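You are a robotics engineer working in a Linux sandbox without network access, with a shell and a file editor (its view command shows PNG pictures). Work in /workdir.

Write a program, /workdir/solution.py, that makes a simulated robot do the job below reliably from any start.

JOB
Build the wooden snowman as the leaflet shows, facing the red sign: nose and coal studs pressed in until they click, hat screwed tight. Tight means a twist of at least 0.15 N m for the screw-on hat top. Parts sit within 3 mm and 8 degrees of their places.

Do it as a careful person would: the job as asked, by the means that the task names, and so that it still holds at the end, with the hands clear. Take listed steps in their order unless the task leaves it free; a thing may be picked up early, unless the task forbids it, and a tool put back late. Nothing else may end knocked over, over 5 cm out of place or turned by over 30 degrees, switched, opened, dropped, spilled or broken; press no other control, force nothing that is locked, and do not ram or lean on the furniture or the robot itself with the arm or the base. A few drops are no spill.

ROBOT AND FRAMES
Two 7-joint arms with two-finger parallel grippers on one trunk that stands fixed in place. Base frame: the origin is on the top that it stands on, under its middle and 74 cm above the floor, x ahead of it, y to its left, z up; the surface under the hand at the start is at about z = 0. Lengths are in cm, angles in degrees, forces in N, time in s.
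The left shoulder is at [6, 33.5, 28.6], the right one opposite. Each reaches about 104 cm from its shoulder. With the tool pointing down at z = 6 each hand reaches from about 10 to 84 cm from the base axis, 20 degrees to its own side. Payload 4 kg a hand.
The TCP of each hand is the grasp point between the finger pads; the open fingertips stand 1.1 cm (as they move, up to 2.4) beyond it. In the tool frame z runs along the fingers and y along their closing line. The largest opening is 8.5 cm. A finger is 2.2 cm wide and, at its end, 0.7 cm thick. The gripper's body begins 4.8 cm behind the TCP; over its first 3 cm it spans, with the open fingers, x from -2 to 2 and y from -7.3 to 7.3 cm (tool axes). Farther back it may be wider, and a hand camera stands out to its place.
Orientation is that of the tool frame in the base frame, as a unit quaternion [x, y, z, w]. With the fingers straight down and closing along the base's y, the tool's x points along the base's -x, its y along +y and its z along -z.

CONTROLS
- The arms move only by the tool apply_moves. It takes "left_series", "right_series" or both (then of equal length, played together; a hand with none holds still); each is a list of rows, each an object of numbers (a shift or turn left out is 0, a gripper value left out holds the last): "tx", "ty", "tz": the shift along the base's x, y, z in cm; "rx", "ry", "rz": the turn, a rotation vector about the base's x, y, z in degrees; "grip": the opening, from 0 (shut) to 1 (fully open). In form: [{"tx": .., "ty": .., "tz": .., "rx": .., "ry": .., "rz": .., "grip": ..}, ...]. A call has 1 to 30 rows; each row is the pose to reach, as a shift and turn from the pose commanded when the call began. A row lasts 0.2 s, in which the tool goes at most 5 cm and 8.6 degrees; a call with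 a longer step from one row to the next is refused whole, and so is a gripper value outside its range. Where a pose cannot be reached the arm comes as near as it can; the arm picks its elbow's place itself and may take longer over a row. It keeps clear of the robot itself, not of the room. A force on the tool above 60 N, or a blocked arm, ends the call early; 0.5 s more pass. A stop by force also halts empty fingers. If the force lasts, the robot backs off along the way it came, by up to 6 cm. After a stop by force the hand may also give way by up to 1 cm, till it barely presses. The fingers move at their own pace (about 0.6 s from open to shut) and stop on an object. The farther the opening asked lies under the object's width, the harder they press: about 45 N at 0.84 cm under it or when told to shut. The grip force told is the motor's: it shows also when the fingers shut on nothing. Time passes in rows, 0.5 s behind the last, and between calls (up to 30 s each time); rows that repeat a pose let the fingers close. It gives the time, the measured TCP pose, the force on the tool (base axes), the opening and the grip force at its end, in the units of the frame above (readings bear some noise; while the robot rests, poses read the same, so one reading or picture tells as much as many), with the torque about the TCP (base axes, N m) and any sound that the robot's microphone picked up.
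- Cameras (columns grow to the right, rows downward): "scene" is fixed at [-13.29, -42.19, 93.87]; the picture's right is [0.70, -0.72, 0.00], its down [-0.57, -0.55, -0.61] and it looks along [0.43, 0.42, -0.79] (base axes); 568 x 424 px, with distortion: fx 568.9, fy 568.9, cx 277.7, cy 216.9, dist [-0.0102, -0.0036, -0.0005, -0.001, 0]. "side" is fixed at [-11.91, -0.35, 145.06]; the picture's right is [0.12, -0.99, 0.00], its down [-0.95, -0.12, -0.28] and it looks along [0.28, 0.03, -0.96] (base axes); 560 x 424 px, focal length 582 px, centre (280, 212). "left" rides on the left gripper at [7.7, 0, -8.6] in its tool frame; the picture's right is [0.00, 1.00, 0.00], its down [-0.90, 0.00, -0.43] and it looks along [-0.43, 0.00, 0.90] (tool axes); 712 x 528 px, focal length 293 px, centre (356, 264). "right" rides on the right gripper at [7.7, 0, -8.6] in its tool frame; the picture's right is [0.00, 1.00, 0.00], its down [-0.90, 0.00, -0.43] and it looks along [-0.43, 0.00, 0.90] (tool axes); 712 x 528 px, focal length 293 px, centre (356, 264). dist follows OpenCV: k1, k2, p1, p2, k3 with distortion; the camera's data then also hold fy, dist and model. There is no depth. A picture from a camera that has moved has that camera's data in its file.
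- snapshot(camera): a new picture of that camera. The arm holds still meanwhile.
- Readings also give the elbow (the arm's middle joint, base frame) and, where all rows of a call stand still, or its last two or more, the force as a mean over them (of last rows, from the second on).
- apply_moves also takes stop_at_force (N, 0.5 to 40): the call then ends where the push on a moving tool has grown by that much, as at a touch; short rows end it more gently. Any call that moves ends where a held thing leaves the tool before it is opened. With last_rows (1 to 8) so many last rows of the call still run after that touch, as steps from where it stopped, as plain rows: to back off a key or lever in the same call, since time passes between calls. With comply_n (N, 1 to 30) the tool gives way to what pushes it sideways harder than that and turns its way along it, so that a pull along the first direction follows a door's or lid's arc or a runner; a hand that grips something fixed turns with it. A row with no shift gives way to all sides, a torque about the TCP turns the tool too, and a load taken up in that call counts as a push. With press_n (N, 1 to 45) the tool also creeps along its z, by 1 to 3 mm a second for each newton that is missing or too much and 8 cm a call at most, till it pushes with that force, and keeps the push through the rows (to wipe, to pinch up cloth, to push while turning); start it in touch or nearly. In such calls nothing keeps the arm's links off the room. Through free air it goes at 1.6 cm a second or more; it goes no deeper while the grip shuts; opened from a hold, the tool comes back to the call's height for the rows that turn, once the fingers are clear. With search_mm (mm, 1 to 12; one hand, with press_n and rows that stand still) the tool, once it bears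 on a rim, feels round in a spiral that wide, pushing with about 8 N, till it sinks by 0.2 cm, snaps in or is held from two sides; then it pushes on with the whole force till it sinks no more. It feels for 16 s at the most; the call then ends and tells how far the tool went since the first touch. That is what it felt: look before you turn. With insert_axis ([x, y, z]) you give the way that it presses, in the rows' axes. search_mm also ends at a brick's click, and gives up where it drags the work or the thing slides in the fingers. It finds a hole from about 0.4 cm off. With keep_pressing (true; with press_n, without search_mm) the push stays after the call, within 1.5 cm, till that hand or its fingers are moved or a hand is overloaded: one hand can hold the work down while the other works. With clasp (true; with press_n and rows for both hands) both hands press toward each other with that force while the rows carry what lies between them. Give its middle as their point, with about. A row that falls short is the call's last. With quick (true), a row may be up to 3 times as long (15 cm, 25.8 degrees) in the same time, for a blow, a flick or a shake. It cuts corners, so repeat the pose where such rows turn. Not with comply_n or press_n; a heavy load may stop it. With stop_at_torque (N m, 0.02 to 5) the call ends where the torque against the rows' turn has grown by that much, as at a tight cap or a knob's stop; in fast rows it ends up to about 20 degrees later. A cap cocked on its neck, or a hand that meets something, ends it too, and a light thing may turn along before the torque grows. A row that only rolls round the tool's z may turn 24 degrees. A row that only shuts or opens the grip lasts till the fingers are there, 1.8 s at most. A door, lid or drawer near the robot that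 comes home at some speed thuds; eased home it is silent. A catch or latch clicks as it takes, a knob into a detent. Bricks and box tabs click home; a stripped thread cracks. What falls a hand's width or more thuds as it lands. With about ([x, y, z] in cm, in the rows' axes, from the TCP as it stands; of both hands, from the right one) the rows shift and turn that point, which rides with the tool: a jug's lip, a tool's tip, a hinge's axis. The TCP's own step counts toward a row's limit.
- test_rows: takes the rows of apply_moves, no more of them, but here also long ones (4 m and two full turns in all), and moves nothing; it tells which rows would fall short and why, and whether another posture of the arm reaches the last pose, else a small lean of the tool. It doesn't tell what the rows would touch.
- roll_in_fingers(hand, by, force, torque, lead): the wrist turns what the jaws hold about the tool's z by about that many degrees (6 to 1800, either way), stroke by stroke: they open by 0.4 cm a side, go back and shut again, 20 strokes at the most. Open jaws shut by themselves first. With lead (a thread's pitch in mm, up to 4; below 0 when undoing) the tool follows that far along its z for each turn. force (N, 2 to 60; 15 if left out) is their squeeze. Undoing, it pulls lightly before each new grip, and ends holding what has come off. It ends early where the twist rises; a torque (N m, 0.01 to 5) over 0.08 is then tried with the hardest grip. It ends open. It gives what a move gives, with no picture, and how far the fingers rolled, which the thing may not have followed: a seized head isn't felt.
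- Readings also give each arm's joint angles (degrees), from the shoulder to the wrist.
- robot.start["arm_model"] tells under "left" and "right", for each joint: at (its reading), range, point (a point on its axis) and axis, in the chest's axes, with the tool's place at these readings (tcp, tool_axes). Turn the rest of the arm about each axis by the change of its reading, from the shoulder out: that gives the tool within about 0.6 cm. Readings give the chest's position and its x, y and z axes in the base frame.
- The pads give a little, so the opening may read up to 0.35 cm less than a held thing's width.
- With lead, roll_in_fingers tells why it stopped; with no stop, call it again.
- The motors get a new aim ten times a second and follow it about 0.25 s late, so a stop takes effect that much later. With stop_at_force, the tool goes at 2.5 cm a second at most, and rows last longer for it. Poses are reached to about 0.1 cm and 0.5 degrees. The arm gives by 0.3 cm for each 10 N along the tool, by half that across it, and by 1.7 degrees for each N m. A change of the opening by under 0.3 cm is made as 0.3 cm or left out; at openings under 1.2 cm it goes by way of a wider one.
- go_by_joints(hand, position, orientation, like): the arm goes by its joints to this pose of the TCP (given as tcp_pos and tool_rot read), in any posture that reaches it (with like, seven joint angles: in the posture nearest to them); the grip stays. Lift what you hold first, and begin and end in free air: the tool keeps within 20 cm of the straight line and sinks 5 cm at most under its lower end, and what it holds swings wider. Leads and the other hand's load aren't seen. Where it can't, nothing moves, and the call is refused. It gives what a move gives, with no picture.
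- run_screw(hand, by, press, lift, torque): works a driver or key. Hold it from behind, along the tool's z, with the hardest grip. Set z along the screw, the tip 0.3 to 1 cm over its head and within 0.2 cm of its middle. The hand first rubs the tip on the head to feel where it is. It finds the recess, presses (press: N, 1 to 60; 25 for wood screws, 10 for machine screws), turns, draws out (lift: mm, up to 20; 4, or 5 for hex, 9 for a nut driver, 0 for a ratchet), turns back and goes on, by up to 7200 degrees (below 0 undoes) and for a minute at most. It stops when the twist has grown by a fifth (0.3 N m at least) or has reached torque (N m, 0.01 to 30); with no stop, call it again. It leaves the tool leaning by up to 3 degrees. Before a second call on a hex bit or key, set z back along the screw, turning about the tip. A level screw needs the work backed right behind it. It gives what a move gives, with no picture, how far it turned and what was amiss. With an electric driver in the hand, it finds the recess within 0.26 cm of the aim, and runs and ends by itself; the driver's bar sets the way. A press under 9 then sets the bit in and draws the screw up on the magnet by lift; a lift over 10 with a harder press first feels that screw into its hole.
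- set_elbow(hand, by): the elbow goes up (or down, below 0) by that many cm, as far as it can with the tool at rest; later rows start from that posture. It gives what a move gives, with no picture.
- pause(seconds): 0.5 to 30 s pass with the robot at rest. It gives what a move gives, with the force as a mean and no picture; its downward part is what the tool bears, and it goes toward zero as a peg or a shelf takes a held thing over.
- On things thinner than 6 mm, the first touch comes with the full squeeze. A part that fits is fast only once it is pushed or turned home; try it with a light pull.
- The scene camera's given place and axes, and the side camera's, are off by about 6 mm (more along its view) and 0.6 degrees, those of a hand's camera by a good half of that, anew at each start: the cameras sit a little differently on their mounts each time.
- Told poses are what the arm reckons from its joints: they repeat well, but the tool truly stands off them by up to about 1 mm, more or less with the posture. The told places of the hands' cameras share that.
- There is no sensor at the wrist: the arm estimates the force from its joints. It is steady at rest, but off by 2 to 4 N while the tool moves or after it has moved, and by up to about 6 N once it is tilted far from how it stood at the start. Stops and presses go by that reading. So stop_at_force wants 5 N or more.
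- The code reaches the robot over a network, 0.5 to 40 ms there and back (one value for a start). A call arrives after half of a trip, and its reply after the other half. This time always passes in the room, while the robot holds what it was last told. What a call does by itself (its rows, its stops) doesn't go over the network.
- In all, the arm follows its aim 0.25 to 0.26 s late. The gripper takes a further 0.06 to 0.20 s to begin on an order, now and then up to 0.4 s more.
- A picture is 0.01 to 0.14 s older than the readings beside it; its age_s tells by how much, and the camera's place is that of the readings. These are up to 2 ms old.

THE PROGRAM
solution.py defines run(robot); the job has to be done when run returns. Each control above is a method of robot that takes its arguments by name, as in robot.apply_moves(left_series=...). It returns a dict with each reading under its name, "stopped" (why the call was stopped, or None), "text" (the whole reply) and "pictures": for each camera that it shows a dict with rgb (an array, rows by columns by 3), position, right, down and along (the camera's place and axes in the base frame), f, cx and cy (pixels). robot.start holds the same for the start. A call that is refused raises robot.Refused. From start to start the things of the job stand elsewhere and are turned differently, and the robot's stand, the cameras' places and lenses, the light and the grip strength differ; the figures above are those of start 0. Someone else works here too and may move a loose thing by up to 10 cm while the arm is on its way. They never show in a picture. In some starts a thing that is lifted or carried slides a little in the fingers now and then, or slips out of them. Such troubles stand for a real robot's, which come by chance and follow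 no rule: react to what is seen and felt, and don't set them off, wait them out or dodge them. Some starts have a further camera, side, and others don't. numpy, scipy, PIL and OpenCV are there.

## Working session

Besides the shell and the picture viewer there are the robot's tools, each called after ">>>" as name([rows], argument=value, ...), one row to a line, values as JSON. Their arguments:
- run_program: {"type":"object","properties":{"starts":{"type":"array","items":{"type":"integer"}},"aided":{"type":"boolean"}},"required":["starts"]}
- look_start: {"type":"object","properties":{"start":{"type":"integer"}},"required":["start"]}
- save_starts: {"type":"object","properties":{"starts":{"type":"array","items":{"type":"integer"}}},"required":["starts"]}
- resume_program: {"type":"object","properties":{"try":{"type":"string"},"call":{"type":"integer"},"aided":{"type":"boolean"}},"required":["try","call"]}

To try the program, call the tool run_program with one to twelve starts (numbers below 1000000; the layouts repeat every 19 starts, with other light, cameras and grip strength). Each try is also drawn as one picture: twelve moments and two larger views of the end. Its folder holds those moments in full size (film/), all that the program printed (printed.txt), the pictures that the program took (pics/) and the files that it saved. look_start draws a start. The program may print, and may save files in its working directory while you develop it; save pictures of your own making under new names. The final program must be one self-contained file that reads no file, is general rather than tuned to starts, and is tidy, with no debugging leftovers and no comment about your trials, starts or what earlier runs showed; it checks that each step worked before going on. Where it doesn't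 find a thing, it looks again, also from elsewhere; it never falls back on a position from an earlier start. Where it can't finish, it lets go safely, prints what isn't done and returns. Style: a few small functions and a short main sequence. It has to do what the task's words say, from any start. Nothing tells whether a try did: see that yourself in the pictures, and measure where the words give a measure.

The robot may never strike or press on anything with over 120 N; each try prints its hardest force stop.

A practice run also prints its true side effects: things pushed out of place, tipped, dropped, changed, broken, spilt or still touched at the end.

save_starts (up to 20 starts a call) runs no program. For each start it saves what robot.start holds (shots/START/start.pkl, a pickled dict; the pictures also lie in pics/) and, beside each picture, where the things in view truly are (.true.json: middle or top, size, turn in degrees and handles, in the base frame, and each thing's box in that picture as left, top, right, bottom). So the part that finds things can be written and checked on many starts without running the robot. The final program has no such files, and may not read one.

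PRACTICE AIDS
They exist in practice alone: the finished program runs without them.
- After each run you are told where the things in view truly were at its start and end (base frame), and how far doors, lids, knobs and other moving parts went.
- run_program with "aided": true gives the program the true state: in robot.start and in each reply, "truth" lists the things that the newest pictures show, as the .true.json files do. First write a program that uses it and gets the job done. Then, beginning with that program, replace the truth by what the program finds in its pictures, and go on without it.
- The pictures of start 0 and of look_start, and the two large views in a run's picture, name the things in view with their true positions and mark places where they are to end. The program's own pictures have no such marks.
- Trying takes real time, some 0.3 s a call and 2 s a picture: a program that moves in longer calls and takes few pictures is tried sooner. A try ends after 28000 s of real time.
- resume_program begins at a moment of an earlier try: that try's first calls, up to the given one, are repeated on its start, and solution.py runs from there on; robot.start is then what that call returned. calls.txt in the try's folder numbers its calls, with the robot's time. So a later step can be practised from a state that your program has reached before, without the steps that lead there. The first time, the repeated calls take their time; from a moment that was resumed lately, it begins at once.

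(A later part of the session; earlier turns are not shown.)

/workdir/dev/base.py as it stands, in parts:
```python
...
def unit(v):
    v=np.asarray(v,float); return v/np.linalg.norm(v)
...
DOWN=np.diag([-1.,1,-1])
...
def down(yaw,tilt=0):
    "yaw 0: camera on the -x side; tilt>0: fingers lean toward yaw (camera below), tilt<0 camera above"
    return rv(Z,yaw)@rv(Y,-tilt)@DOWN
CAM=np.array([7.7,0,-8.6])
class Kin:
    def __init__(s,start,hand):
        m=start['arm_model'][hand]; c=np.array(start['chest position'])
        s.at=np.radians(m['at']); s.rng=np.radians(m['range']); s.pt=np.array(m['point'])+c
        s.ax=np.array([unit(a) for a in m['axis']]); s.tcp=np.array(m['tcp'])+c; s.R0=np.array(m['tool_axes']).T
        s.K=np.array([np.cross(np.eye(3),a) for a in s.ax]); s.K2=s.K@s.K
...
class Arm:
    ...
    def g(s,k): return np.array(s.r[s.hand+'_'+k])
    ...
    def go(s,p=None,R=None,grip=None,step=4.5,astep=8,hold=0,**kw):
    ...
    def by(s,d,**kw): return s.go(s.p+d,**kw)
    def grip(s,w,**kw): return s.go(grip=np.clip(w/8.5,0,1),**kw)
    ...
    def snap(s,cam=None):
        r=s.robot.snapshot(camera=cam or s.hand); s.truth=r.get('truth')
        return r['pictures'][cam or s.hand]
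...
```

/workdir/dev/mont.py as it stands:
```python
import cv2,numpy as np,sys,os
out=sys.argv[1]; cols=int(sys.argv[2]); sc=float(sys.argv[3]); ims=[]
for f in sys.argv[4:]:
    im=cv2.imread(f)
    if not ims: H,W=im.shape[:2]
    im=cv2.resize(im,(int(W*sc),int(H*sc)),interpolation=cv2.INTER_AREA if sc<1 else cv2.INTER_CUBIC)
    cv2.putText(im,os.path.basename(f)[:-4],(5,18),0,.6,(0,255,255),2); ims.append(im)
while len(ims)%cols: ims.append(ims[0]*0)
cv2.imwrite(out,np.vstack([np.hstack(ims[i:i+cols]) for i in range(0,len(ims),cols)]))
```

>>> run_program(starts=[0])

```text
start 0: the program ran to its end; ended at 49 s after 48 calls; force stops 0; side effects: none; picture: runs/004_start0/film.png
truly, at the start (base frame, cm): snowman stand middle [15.4, -8.4, 9.3], turned 102.0 degrees; big snowball middle [26.8, 9.9, 2.7], turned -97.0 degrees; middle snowball middle [27.1, 29.1, 2.3], turned -137.0 degrees; snowman head middle [39.7, 25.8, 1.9], turned -46.0 degrees; knitted scarf ring middle [30.4, 44.7, 0.5], turned -5.0 degrees; top hat brim middle [17.3, 7.6, 0.6], turned -154.0 degrees; twig arm middle [40.3, -9.9, 3.5], turned 2.0 degrees; twig arm middle [40.5, -14.9, 3.5], turned 2.0 degrees; little fir tree middle [30.2, -2.5, 3.6], turned 39.0 degrees; toy broom middle [41.0, -25.9, 4.8], turned -88.0 degrees; screw-on hat top middle [34.0, 12.4, 1.2], turned -43.0 degrees; carrot nose middle [39.4, 17.3, 0.6], turned 86.0 degrees; coal stud middle [36.6, -3.9, 0.7], turned 93.0 degrees; coal stud middle [45.8, -32.2, 0.7], turned -94.0 degrees; peg board middle [37.9, -18.0, 0.9], turned -88.0 degrees; snowman leaflet middle [57.5, 5.5, 13.3], turned -92.0 degrees
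truly, at the end (base frame, cm): snowman stand middle [15.4, -8.4, 9.3], turned 102.0 degrees; big snowball middle [26.8, 9.9, 2.7], turned -97.0 degrees; middle snowball middle [27.1, 29.1, 2.3], turned -137.0 degrees; snowman head middle [39.7, 25.8, 1.9], turned -46.0 degrees; knitted scarf ring middle [30.4, 44.7, 0.5], turned -5.0 degrees; top hat brim middle [17.3, 7.6, 0.6], turned -154.0 degrees; twig arm middle [40.3, -9.9, 3.5], turned 2.0 degrees; twig arm middle [40.5, -14.9, 3.5], turned 2.0 degrees; little fir tree middle [30.2, -2.5, 3.6], turned 39.0 degrees; toy broom middle [41.0, -25.9, 4.8], turned -88.0 degrees; screw-on hat top middle [34.0, 12.4, 1.2], turned -43.0 degrees; carrot nose middle [39.4, 17.3, 0.6], turned 86.0 degrees; coal stud middle [36.6, -3.9, 0.7], turned 93.0 degrees; coal stud middle [45.8, -32.2, 0.7], turned -94.0 degrees; snowman leaflet middle [57.5, 5.5, 13.3], turned -92.0 degrees; peg board middle [37.9, -18.0, 0.9], turned -88.0 degrees
t [50. -7. 14.] -> [50.   -7.01 14.03] F [1.8 0.7 0.2] T [-0.07  0.12  0.26] w 8.52 0.0 q [ 42  44 -29 102  88  57  53]  
go left [48. -7. 17.] -> [48.   -6.98 17.06] F [-0.2  3.1 -2.1] T [-0.4  -0.38  0.  ] w 8.52 0.0 q [ 43  40 -31 103  84  59  55]  
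go left [42. 10. 33.] -> [41.94  9.95 33.05] F [ 1.4  1.1 -0.5] T [-0.26 -0.12  0.19] w 8.52 0.0 q [ 20   1 -39 119  55  48  88]  
go left [38. 22. 32.] -> [38.03 21.94 32.01] F [ 0.1  2.2 -1.5] T [-0.29  0.08  0.18] w 8.52 0.0 q [  4   5 -17  99   2  76 159]  
go left [38. 25. 32.] -> [38.07 25.   31.92] F [-0.6  2.5  1.9] T [ 0.01 -0.05  0.35] w 8.52 0.0 q [ 149 -107    1  113   57  116  175]  
go right [38. -2. 25.] -> [38.05 -2.12 25.1 ] F [-1.3  0.5  1.5] T [ 0.   -0.09 -0.09] w 8.52 0.1 q [  6  34 -61  89  30  75 108]  
go right [38. -2. 25.] -> [37.98 -2.03 25.07] F [-0.6  0.4  1.8] T [ 0.04 -0.03 -0.11] w 8.52 0.0 q [  7  34 -61  89  30  75 108]  
go right [38. -2. 25.] -> [37.99 -2.03 25.04] F [-0.7  0.1  1.9] T [ 0.06 -0.01 -0.09] w 5.71 0.0 q [  7  34 -61  89  30  75 108]  
go right [38. -2. 25.] -> [37.98 -2.03 25.03] F [-0.7  0.3  1.9] T [ 0.04 -0.02 -0.1 ] w 3.04 0.1 q [  7  34 -61  89  30  75 108]  
go right [38. -2. 25.] -> [37.98 -2.03 25.03] F [-0.8  0.3  1.8] T [ 0.03 -0.03 -0.1 ] w 0.0 33.5 q [  7  34 -61  89  30  75 108]  
go right [38. -2. 25.] -> [38.01 -1.98 25.03] F [ 0.  -0.8  0.9] T [ 0.19 -0.02 -0.12] w 0.0 33.4 q [  2  57 -97  89  57  96 175]  
go right [38. -2. 25.] -> [37.98 -2.   25.04] F [-0.2 -0.7  1. ] T [ 0.2  -0.01 -0.11] w 8.47 0.0 q [  2  57 -97  89  57  96 175]  
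go right [38. -2. 25.] -> [37.98 -2.   25.04] F [-0.1 -0.5  0.9] T [ 0.17  0.   -0.11] w 5.69 0.1 q [  2  57 -97  89  57  96 175]  
go right [38. -2. 25.] -> [37.98 -2.   25.04] F [ 0.1 -0.8  0.8] T [ 0.2   0.02 -0.11] w 3.0 0.1 q [  2  57 -97  89  57  96 175]  
go right [38. -2. 25.] -> [37.98 -2.   25.04] F [-0.2 -0.6  0.8] T [ 0.18  0.   -0.11] w 0.0 35.6 q [  2  57 -97  89  57  96 175]  
go right [38. -2. 12.] -> [37.99 -2.01 12.01] F [-1.1 -0.2  1.7] T [-0.03 -0.1  -0.07] w 0.0 36.2 q [  2  67 -88 101  68  84 169]  
go right [38. -2. 12.] -> [38.03 -2.   12.02] F [-1.4 -0.4  1.4] T [ 0.   -0.16  0.06] w 0.0 35.7 q [  4  55 -73 101  56  70  87]  
go right [38. -2. 12.] -> [38.03 -2.01 12.03] F [-0.6  0.9  1.1] T [-0.11 -0.01 -0.08] w 0.0 35.5 q [ 11  44 -54 101  42  58   9]  
go right [38. -2. 25.] -> [37.98 -2.   25.08] F [-0.6 -0.9  1.4] T [ 0.2  -0.09 -0.07] w 0.0 35.7 q [  6  35 -63  89  32  76  17]
```

```bash
cd /workdir; R=runs/004_start0/pics; ls $R | grep png | tr '\n' ' '; F=($(ls $R/*.png | grep -v 000_)); python3 -c "
import cv2,numpy as np,sys
ims=[cv2.imread(f)[:264][::-1,::-1] for f in sys.argv[1:]]
cv2.imwrite('dev/leaf1.png',cv2.resize(np.vstack(ims),None,fx=1.8,fy=1.8,interpolation=cv2.INTER_CUBIC))" ${F[@]:0:3}; python3 dev/mont.py dev/m.png 3 0.8 $(echo ${F[@]:3} | tr ' ' '\n' | grep left)
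```

```text
000_left.png 000_right.png 000_scene.png 000_side.png 007_left.png 011_left.png 016_left.png 025_left.png 028_left.png 030_left.png 032_left.png 036_left.png 037_right.png 039_left.png 040_right.png 042_left.png 043_right.png 045_left.png 046_right.png 049_left.png 051_left.png 054_left.png 056_left.png 
```

View /workdir/dev/leaf1.png

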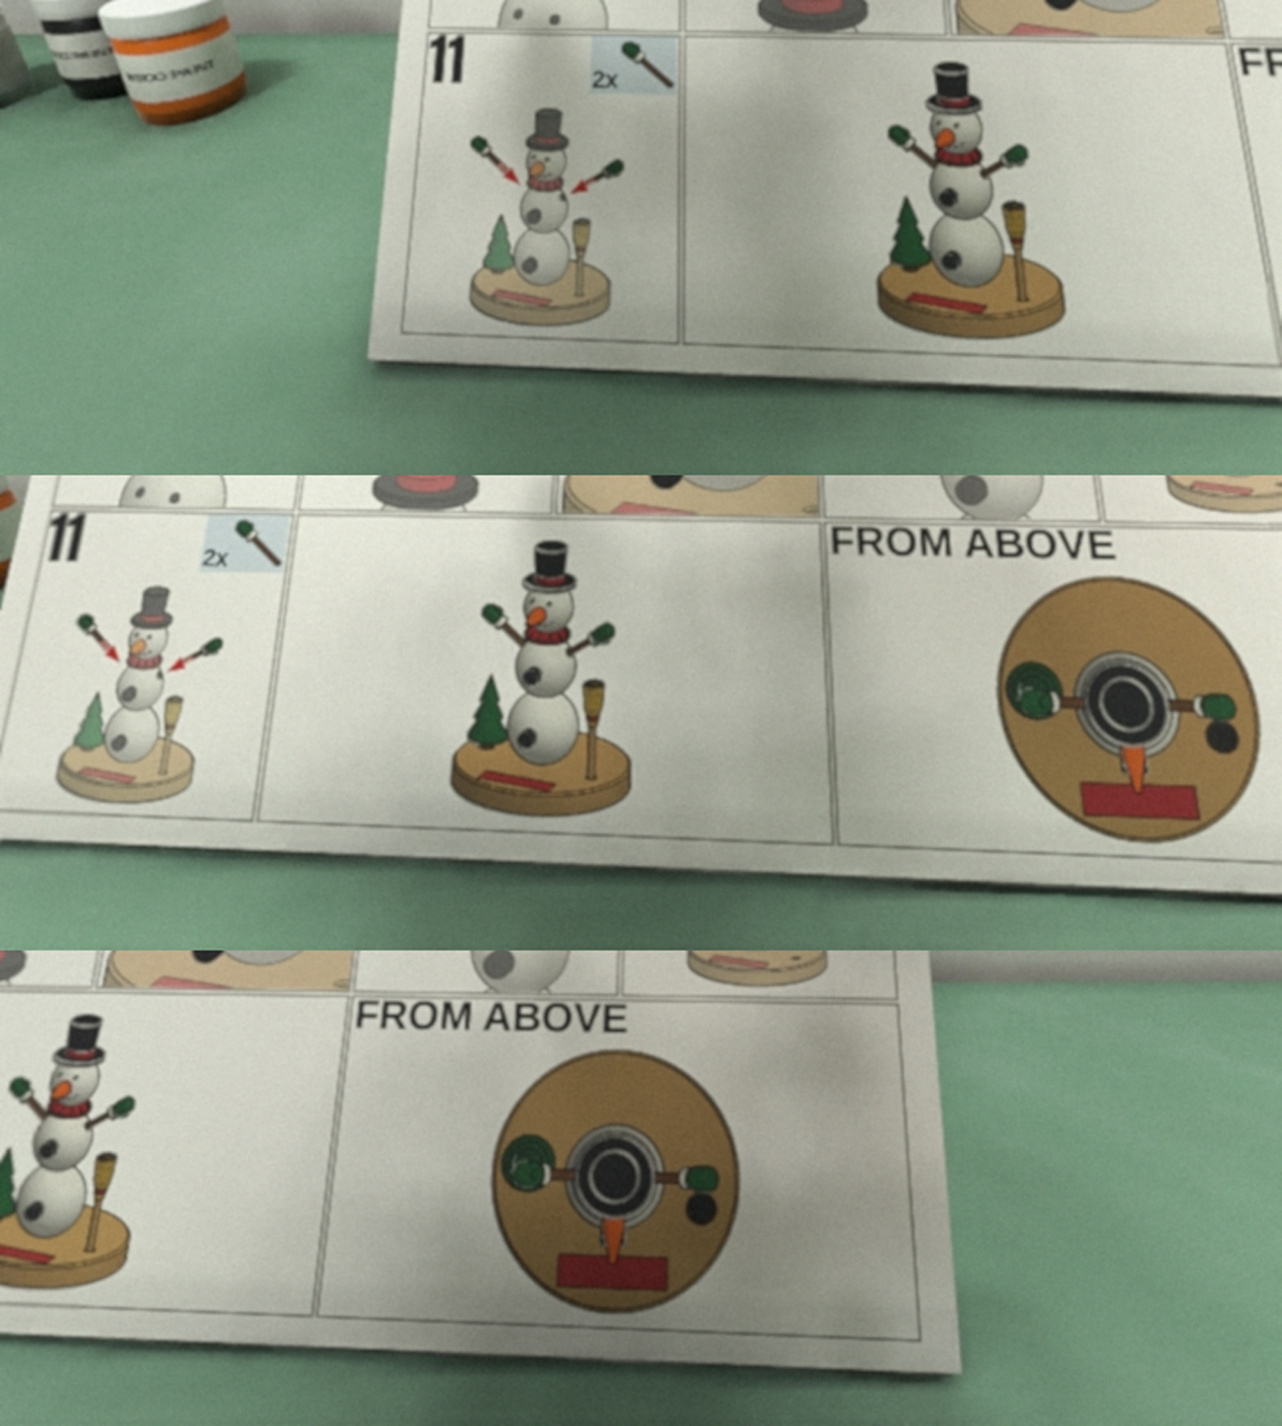

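View /workdir/dev/m.png

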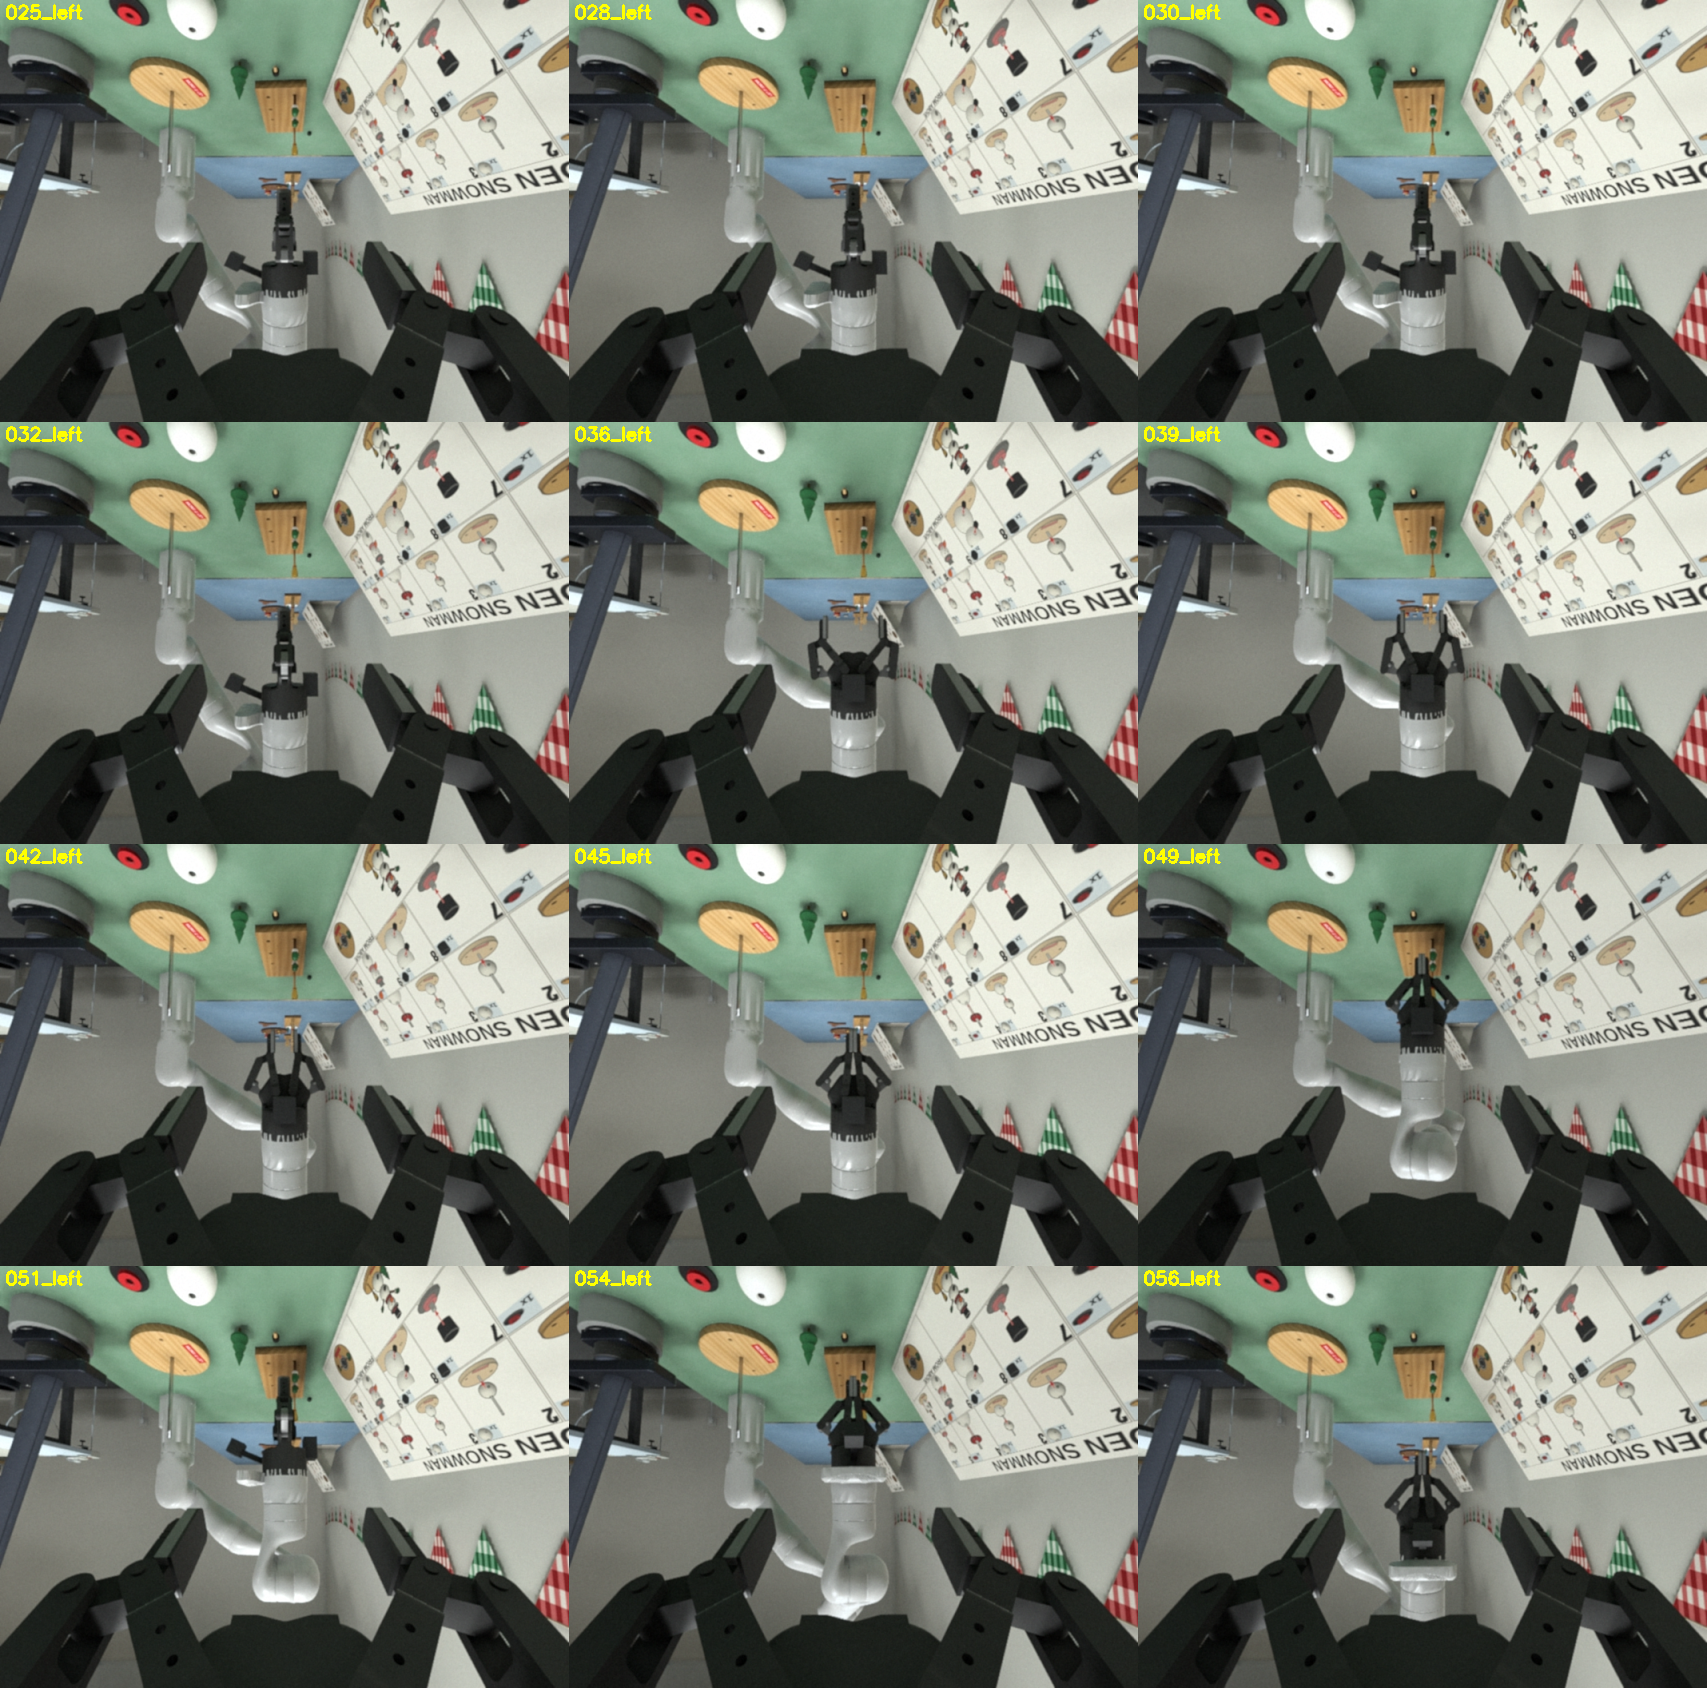

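```bash
cd /workdir; cat > dev/vis.py <<'E'
import cv2,numpy as np,json
def load(f):
    f=f[:-4] if f.endswith('.png') else f
    c=json.load(open(f+'.json')); c={k:(np.array(v) if isinstance(v,list) else v) for k,v in c.items()}
    c['rgb']=cv2.imread(f+'.png')[:,:,::-1].copy(); return c
def proj(c,P):
    d=np.asarray(P)-c['position']; z=d@c['along']
    return np.stack([c['cx']+c['f']*(d@c['right'])/z,c['cy']+c['f']*(d@c['down'])/z],-1)
def rect(c,o,u,v,ur,vr,s=30,grid=1,gamma=1):
    U,V=np.meshgrid(np.arange(ur[0]*s,ur[1]*s)/s,np.arange(vr[1]*s,vr[0]*s,-1)/s)
    P=np.array(o)+U[...,None]*np.array(u)+V[...,None]*np.array(v)
    m=proj(c,P).astype(np.float32)-.5
    im=cv2.remap(c['rgb'],m[...,0],m[...,1],cv2.INTER_CUBIC)
    im=(255*(im/255.)**gamma).astype(np.uint8); g=im.copy()
    if grid:
        for a in np.arange(np.ceil(ur[0]),ur[1],grid):
            x=int(round((a-ur[0])*s)); cv2.line(g,(x,0),(x,g.shape[0]),(255,255,0) if a%5==0 else (0,255,255),1)
            if a%1==0: cv2.putText(im,'%d'%a,(x+1,12),0,.4,(255,0,0),1);cv2.putText(g,'%d'%a,(x+1,12),0,.4,(255,0,0),1)
        for a in np.arange(np.ceil(vr[0]),vr[1],grid):
            y=int(round((vr[1]-a)*s)); cv2.line(g,(0,y),(g.shape[1],y),(255,255,0) if a%5==0 else (0,255,255),1)
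            if a%1==0: cv2.putText(im,'%d'%a,(1,y-1),0,.4,(255,0,0),1);cv2.putText(g,'%d'%a,(1,y-1),0,.4,(255,0,0),1)
        im=cv2.addWeighted(im,.65,g,.35,0)
    return im
def save(f,im): cv2.imwrite(f,np.ascontiguousarray(im[:,:,::-1]))
E
cat > dev/t.py <<'E'
from vis import *
R='../runs/004_start0/pics/'
a=[rect(load(R+n),[38,-2,z],[-1,0,0],[0,0,1],(-11,11),(-4,34),24,gamma=.6) for n,z in (('025_left',25),('036_left',25),('054_left',12))]
save('m.png',np.hstack(a))
E
cd dev; python3 t.py; cat > lay.py <<'E'
import json,glob,numpy as np,cv2
S=3.6
def things(s):
    T={}
    for f in glob.glob(f'../shots/{s}/pics/*.true.json'):
        for t in json.load(open(f))['things']: T[(t['name'],tuple(t['centre']))]=t
    return list(T.values())
if __name__=='__main__':
  ims=[]
  for s in range(19):
    im=np.full((290,450,3),255,np.uint8)
    px=lambda p:(int(225-p[1]*S),int(255-p[0]*S))
    for c,r in (((6,33),5),((6,-33),5),((0,0),5)): cv2.circle(im,px(c),int(r*S),(150,150,150),-1)
    for t in things(s):
        n=t['name']; c=np.array(t['centre'][:2]); a=np.radians(t['yaw']); u=np.array([np.cos(a),np.sin(a)]); v=np.array([-u[1],u[0]])
        if 'leaflet' in n or 'board' in n:
            w,d=t['size'][0]/2,t['size'][1]/2
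            cv2.polylines(im,[np.array([px(c+i*u*w+j*v*d) for i,j in((1,1),(1,-1),(-1,-1),(-1,1))])],True,(0,0,0))
        else:
            col={'stand':(0,150,200),'big':(200,0,0),'middle':(200,100,0),'head':(200,200,0),'scarf':(0,0,255),'brim':(100,0,150),'hat top':(0,0,0),'fir':(0,150,0),'nose':(0,120,255),'stud':(60,60,60)}
            k=[x for x in col if x in n]
            cv2.circle(im,px(c),int(t['size'][0]/2*S+.5),col[k[0]] if k else (120,120,120),-1 if k and k[0] not in('stand','big','middle','head') else 1)
            if k and k[0] in('stand','big','middle','head'): cv2.line(im,px(c),px(c-v*t['size'][0]*.7),(0,0,255),1)
            if k and k[0] in('nose','stud'): cv2.line(im,px(c),px(c+u*3),col[k[0]],1)
    cv2.putText(im,str(s),(5,20),0,.7,(0,0,255),2); cv2.rectangle(im,(0,0),(449,289),(0,0,0)); ims.append(im)
  ims.append(ims[0]*0)
  cv2.imwrite('lay.png',np.vstack([np.hstack(ims[i*4:i*4+4]) for i in range(5)]))
E
python3 lay.py
```

```text
(no output)
```

View /workdir/dev/m.png

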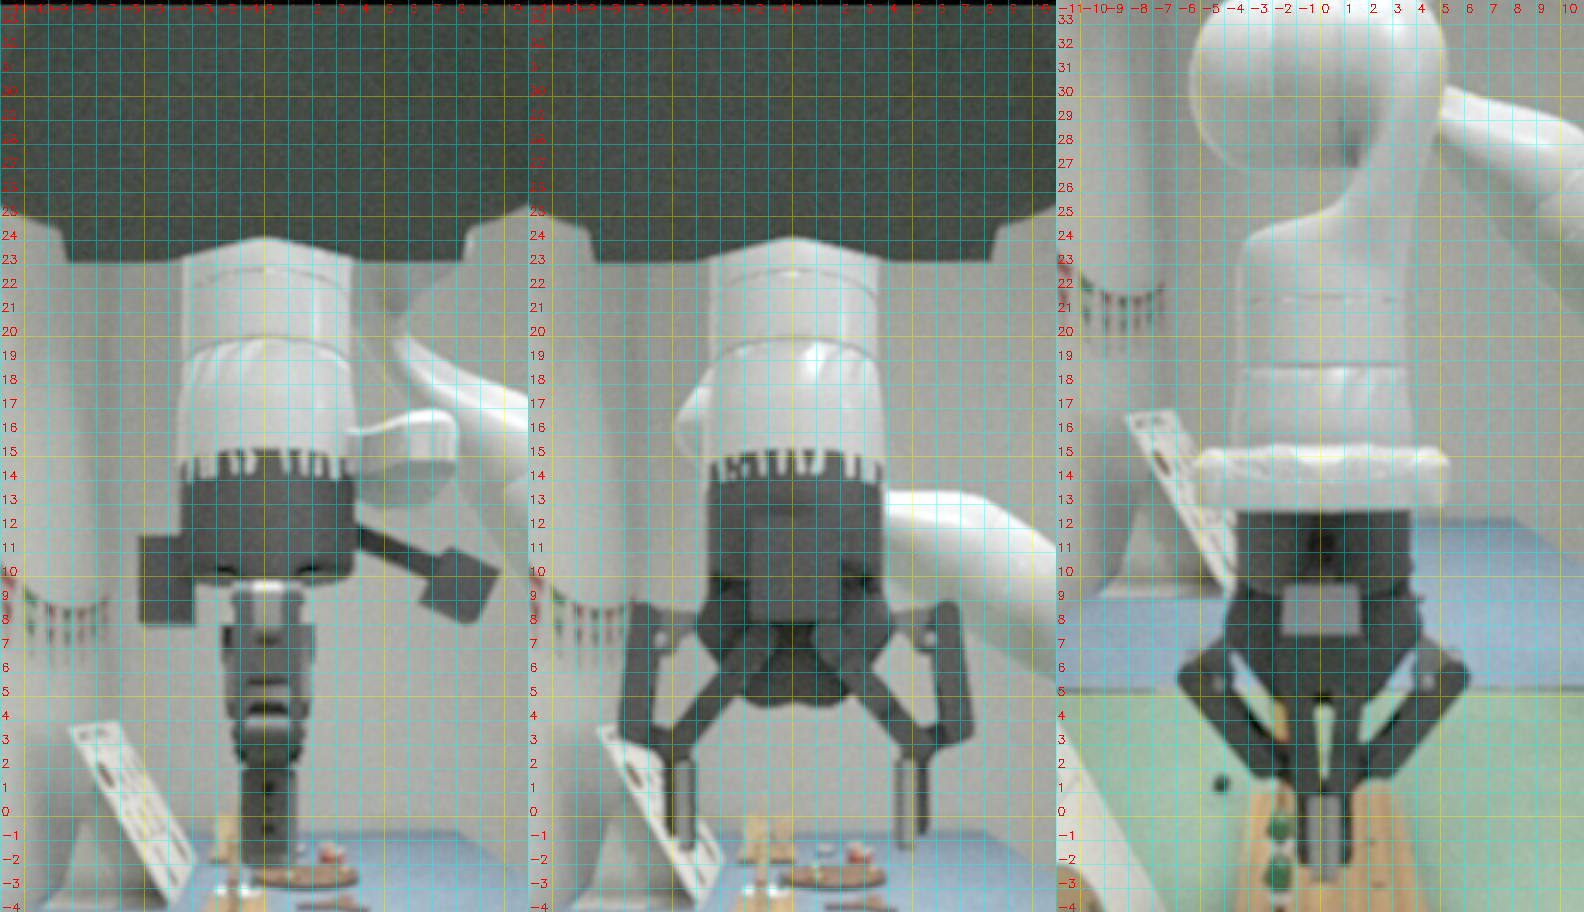

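View /workdir/dev/lay.png

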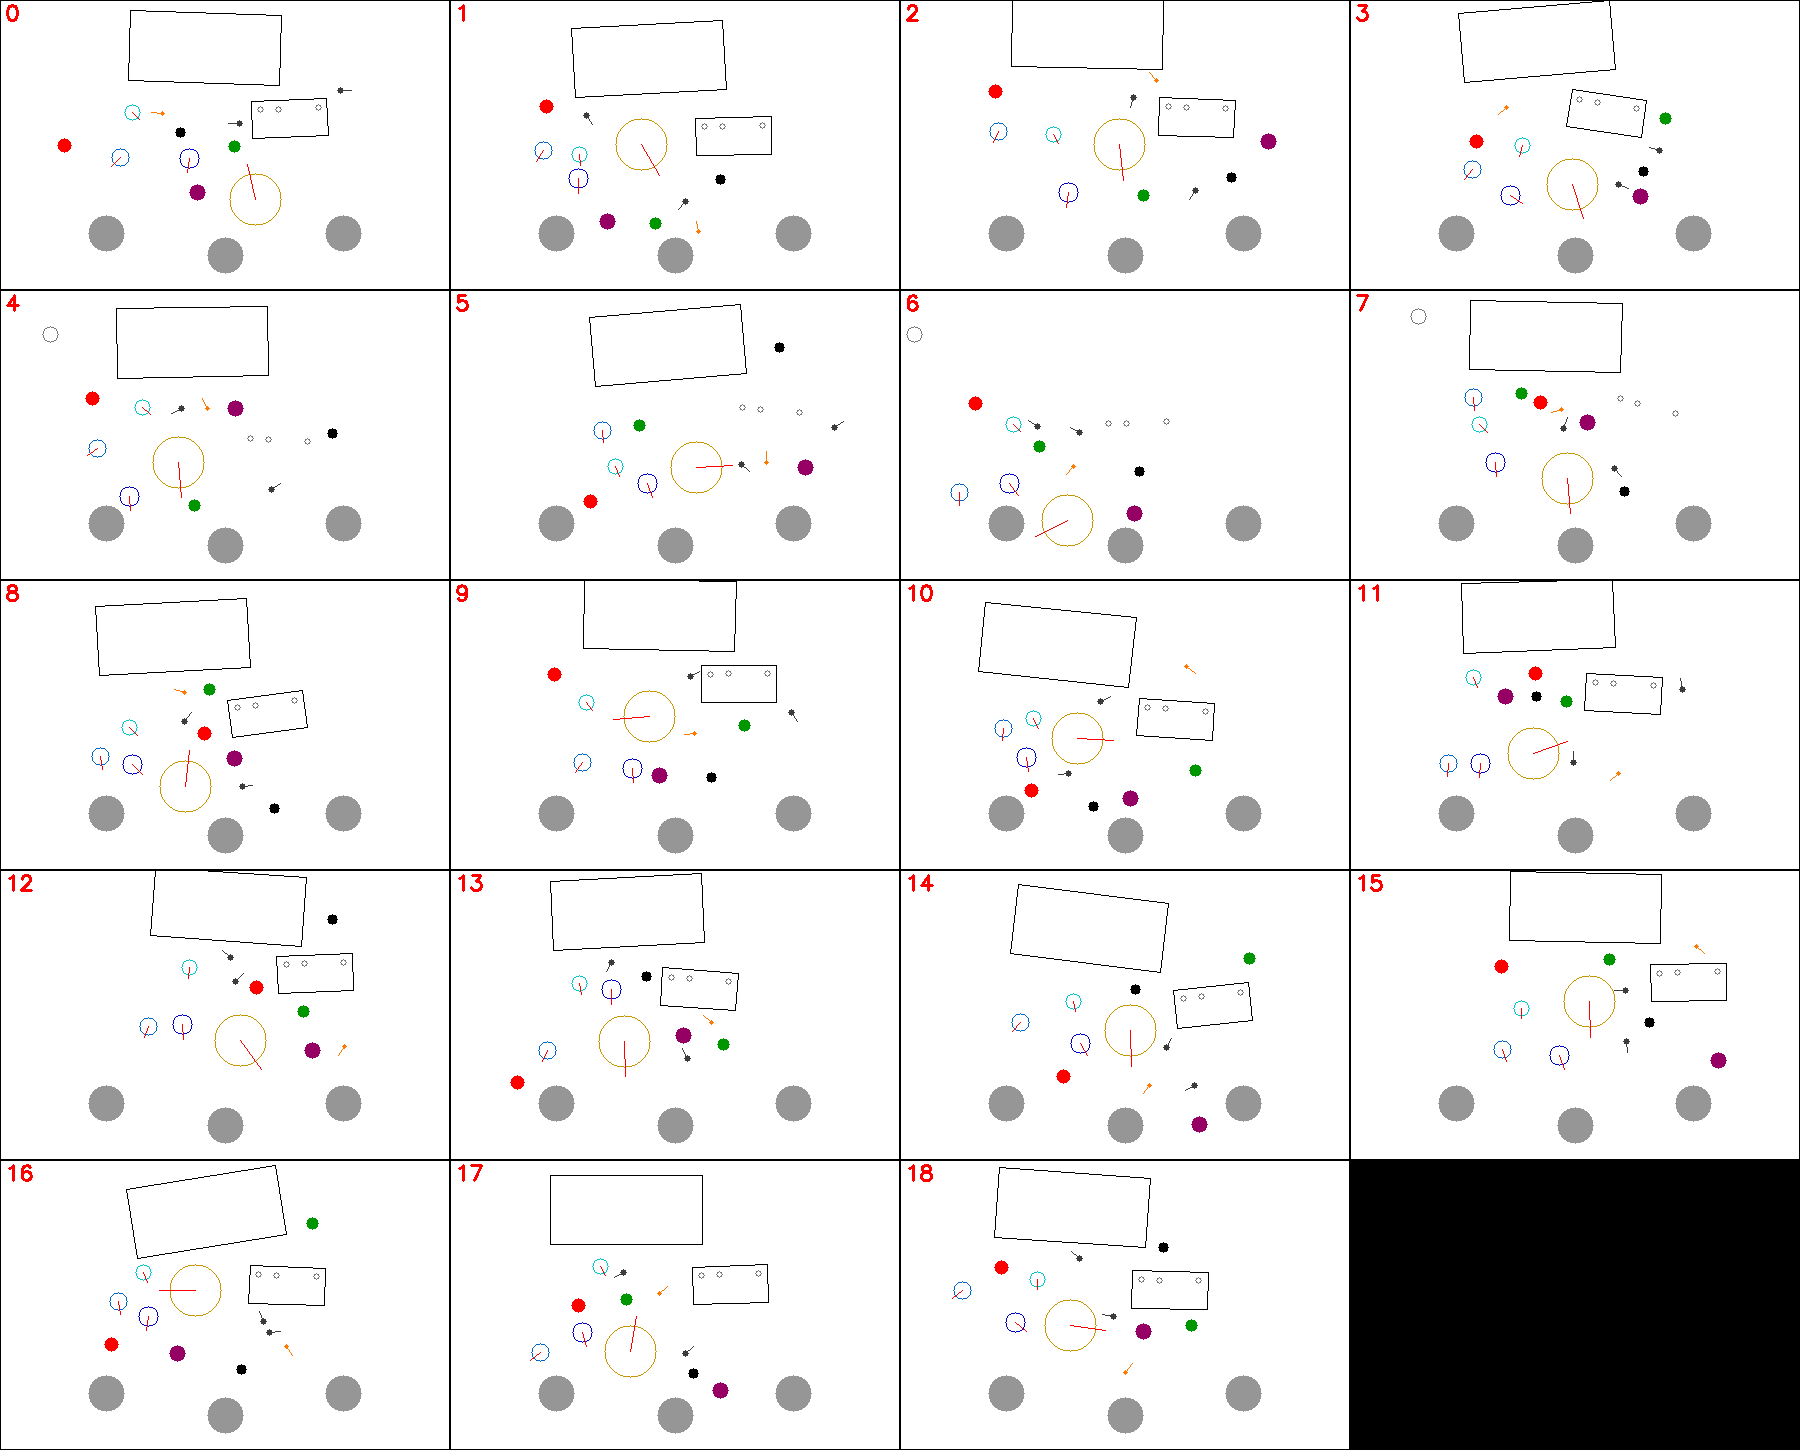

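```bash
cd /workdir; cat dev/base.py > solution.py; cat >> solution.py <<'E'
ALONG=unit([-0.431,0,0.902])
def view(A,target,R,dist,dirn=None):
    d=ALONG if dirn is None else unit(dirn)
    p=np.array(target)-R@(CAM+d*dist)
    return p
def run(robot):
    L=Arm(robot,'left'); Rr=Arm(robot,'right')
    Rr.go([25,-20,30]); Rr.go([15.4,-8.4,26],grip=.5)
    Rr.go([15.4,-8.4,21]); Rr.snap()
    Rr.go([15.4,-8.4,16.5]); Rr.grip(0)
    Rr.by([0,0,0],hold=4)
    Rr.by([0,0,1.5]); Rr.by([0,0,0],hold=4)
    Rr.go(Rr.p+[4,-8,0],down(-90)); Rr.snap('scene')
    Rr.by([0,0,-1.5]); Rr.grip(4); Rr.by([0,0,8])
    Rr.go([25,-30,30],DOWN,grip=1)
    up=[-0.1,0,1]
    def shot(A,t,R,dist,dirn=up,safe=16):
        p=view(A,t,R,dist,dirn)
        A.go([p[0],p[1],max(safe,p[2])],R); A.go(p); A.snap(); A.go([p[0],p[1],max(safe,p[2])])
    shot(Rr,[45.8,-32.2,.7],DOWN,10.5)
    shot(Rr,[40.4,-12.4,3.5],down(0,50),11,[-.45,0,1])
    shot(Rr,[41,-25.9,5],down(0,50),12,[-.45,0,1],19)
    Rr.go([30,-35,30],DOWN)
    L.go([38,15,20])
    shot(L,[39.4,17.3,.6],DOWN,10.5)
    shot(L,[30.4,44.7,.5],DOWN,10.5)
    shot(L,[17.3,7.6,.6],DOWN,10.5)
E
```

```text
(no output)
```

>>> run_program(starts=[0])

```text
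start 0: the program ran to its end; ended at 48 s after 41 calls; force stops 0; side effects: none; picture: runs/005_start0/film.png
truly, at the start (base frame, cm): snowman stand middle [15.4, -8.4, 9.3], turned 102.0 degrees; big snowball middle [26.8, 9.9, 2.7], turned -97.0 degrees; middle snowball middle [27.1, 29.1, 2.3], turned -137.0 degrees; snowman head middle [39.7, 25.8, 1.9], turned -46.0 degrees; knitted scarf ring middle [30.4, 44.7, 0.5], turned -5.0 degrees; top hat brim middle [17.3, 7.6, 0.6], turned -154.0 degrees; twig arm middle [40.3, -9.9, 3.5], turned 2.0 degrees; twig arm middle [40.5, -14.9, 3.5], turned 2.0 degrees; little fir tree middle [30.2, -2.5, 3.6], turned 39.0 degrees; toy broom middle [41.0, -25.9, 4.8], turned -88.0 degrees; screw-on hat top middle [34.0, 12.4, 1.2], turned -43.0 degrees; carrot nose middle [39.4, 17.3, 0.6], turned 86.0 degrees; coal stud middle [36.6, -3.9, 0.7], turned 93.0 degrees; coal stud middle [45.8, -32.2, 0.7], turned -94.0 degrees; peg board middle [37.9, -18.0, 0.9], turned -88.0 degrees; snowman leaflet middle [57.5, 5.5, 13.3], turned -92.0 degrees
truly, at the end (base frame, cm): snowman stand middle [19.4, -16.4, 9.3], turned 12.0 degrees; big snowball middle [27.2, 9.5, 2.7], turned -94.0 degrees; middle snowball middle [27.1, 29.1, 2.3], turned -137.0 degrees; snowman head middle [39.7, 25.8, 1.9], turned -46.0 degrees; knitted scarf ring middle [30.4, 44.7, 0.5], turned -5.0 degrees; top hat brim middle [17.3, 7.6, 0.6], turned -154.0 degrees; twig arm middle [40.3, -9.9, 3.5], turned 2.0 degrees; twig arm middle [40.5, -14.9, 3.5], turned 2.0 degrees; little fir tree middle [30.2, -2.5, 3.6], turned 39.0 degrees; toy broom middle [41.0, -25.9, 4.8], turned -88.0 degrees; screw-on hat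 top middle [34.0, 12.4, 1.2], turned -43.0 degrees; carrot nose middle [39.4, 17.3, 0.6], turned 86.0 degrees; coal stud middle [36.6, -3.9, 0.7], turned 93.0 degrees; coal stud middle [45.8, -32.2, 0.7], turned -94.0 degrees; peg board middle [37.9, -18.0, 0.9], turned -88.0 degrees; snowman leaflet middle [57.5, 5.5, 13.3], turned -92.0 degrees
6.  ] -> [ 41.28 -12.38  16.01] F [ 0.5 -1.4  1. ] T [0.04 0.2  0.16] w 8.52 0.0 q [ 15  48 -69 143 102  90  26]  
go right [ 40.99 -25.9   19.  ] -> [ 41.39 -14.43  16.53] F [-0.2 -0.8  2.1] T [0.11 0.19 0.09] w 8.52 0.0 q [  8  61 -86 145 100 107  30]  {'right hand out of reach, approached as far as the arm can': 'row 1 (row 1: joint 4 at its end (1 is at the shoulder); short by 1.3 cm and 0.0 degrees)'}
go right [ 40.99 -25.9    8.63] -> [ 41.46 -14.68  16.43] F [-0.9 -0.3  2.3] T [0.04 0.13 0.07] w 8.52 0.0 q [  8  61 -86 145 100 107  30]  {'right hand out of reach, approached as far as the arm can': 'row 1 (row 1: joint 4 at its end (1 is at the shoulder); short by 3.3 cm and 0.0 degrees)'}
go right [ 40.99 -25.9   19.  ] -> [ 41.54 -14.91  16.54] F [-0.8 -0.4  1.7] T [0.03 0.08 0.  ] w 8.52 0.1 q [  7  60 -86 145 100 107  30]  {'right hand out of reach, approached as far as the arm can': 'row 1 (row 1: joint 4 at its end (1 is at the shoulder); short by 3.6 cm and 0.0 degrees)'}
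go right [ 30. -35.  30.] -> [ 29.95 -34.96  30.08] F [-0.2  1.9  1.1] T [-0.13 -0.06 -0.1 ] w 8.52 0.0 q [ -57   59 -133  114   42  109  102]  
go left [38. 15. 20.] -> [37.99 15.01 20.  ] F [-1.8  2.   0.3] T [-0.38 -0.27  0.17] w 8.52 0.0 q [  1  19 -36 109  14  56 136]  
go left [46.06 17.3  16.  ] -> [46.08 17.3  16.01] F [-0.9  2.4  0.7] T [-0.41 -0.23  0.13] w 8.52 0.2 q [ -1  30 -33 102  19  54 141]  
go left [46.06 17.3   2.45] -> [46.03 17.26  2.45] F [-1.4  1.1  0.7] T [-0.33 -0.25  0.15] w 8.52 0.1 q [  6  43 -23 109  29  34 132]  
go left [46.06 17.3  16.  ] -> [46.03 17.28 16.01] F [-1.3  2.5 -0.3] T [-0.33 -0.19  0.29] w 8.52 0.1 q [ -2  30 -33 102  20  54 140]  
go left [37.06 44.7  16.  ] -> [37.07 44.72 15.92] F [0.  2.3 1. ] T [-0.42 -0.07  0.3 ] w 8.52 0.0 q [-61  24 -53 119  25  49 174]  
go left [37.06 44.7   2.35] -> [37.05 44.69  2.37] F [-1.3  2.5  0.3] T [-0.32 -0.32  0.15] w 8.52 0.0 q [-47  41 -37 127  54  29 148]  
go left [37.06 44.7  16.  ] -> [36.99 44.68 16.04] F [0.8 2.1 0.1] T [-0.26  0.16  0.2 ] w 8.52 0.1 q [-69  30 -66 119  35  54 163]  
go left [23.96  7.6  16.  ] -> [23.87  7.57 15.96] F [0.7 1.8 0.9] T [-0.29  0.13  0.19] w 8.52 0.0 q [  9  24 -60 122  28  49  95]  
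go left [23.96  7.6   2.45] -> [23.96  7.59  2.38] F [-0.6  2.3  1.1] T [-0.46 -0.09  0.1 ] w 8.52 0.1 q [ 30  39 -34 131  54  25  71]  
go left [23.96  7.6  16.  ] -> [23.92  7.65 15.99] F [-1.2  1.3  0.2] T [-0.12 -0.2   0.13] w 8.52 0.0 q [  8  24 -60 122  28  49  95]
```

```bash
cd /workdir; R=runs/005_start0; head -12 $R/printed.txt | cut -c1-200; python3 dev/mont.py dev/m.png 3 0.85 $(ls $R/pics/*.png | grep -v 000_ | grep -v scene)
```

```text
go right [ 25. -20.  30.] -> [ 25.02 -20.07  30.01] F [ 0.7 -1.   0.8] T [ 0.22  0.11 -0.07] w 8.52 0.0 q [ -75   18 -124  116   15   75  126]  
go right [15.4 -8.4 26. ] -> [15.38 -8.39 25.99] F [-0.3 -1.5  1.4] T [ 0.35 -0.19 -0.05] w 4.24 0.0 q [ -64    2 -131  117    2   64  112]  
go right [15.4 -8.4 21. ] -> [15.41 -8.41 21.02] F [-0.4  0.1  1.4] T [ 0.   -0.02 -0.08] w 4.24 0.1 q [ -65   -4 -127  124   -4   54  120]  
go right [15.4 -8.4 16.5] -> [15.36 -8.37 16.47] F [-0.4 -0.8  2.6] T [ 0.2  -0.03  0.1 ] w 4.24 0.2 q [ -73  -10 -132  129  -10   45  128]  
go right [15.4 -8.4 16.5] -> [15.37 -8.36 16.48] F [-0.5  0.6  2.3] T [ 0.2  -0.05  0.09] w 0.76 44.5 q [ -73  -10 -132  129  -11   45  128]  
go right [15.4 -8.4 16.5] -> [15.37 -8.36 16.48] F [-0.4  0.7  2.2] T [ 0.21 -0.06  0.1 ] w 0.76 44.6 q [ -73  -10 -132  129  -10   45  128]  
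go right [15.4 -8.4 18. ] -> [15.42 -8.44 18.05] F [ 0.1 -0.3 -2.1] T [0.15 0.07 0.02] w 0.76 45.1 q [ -71   -8 -131  127   -8   48  125]  
go right [15.4 -8.4 18. ] -> [15.43 -8.42 18.05] F [-0.2 -0.6 -2.4] T [0.17 0.03 0.02] w 0.76 44.8 q [ -71   -8 -131  127   -8   48  125]  
go right [ 19.4 -16.4  18. ] -> [ 19.41 -16.47  18.03] F [-0.5  1.  -1.2] T [ 0.    0.   -0.02] w 0.76 45.1 q [ -63    1 -110  134    2   46   41]  
go right [ 19.4 -16.4  16.5] -> [ 19.39 -16.41  16.52] F [-0.2 -0.2 -0.4] T [0.15 0.05 0.04] w 0.76 44.7 q [ -65   -4 -108  136   -5   43   51]  
go right [ 19.4 -16.4  16.5] -> [ 19.38 -16.4   16.53] F [ 0.8 -0.4  2.2] T [0.21 0.21 0.  ] w 4.0 0.0 q [ -65   -4 -108  136   -5   43   51]  
go right [ 19.4 -16.4  24.5] -> [ 19.42 -16.43  24.49] F [0.1 0.4 1. ] T [-0.02 -0.01 -0.12] w 4.0 0.0 q [ -65   14 -124  126   13   63   24]  
```

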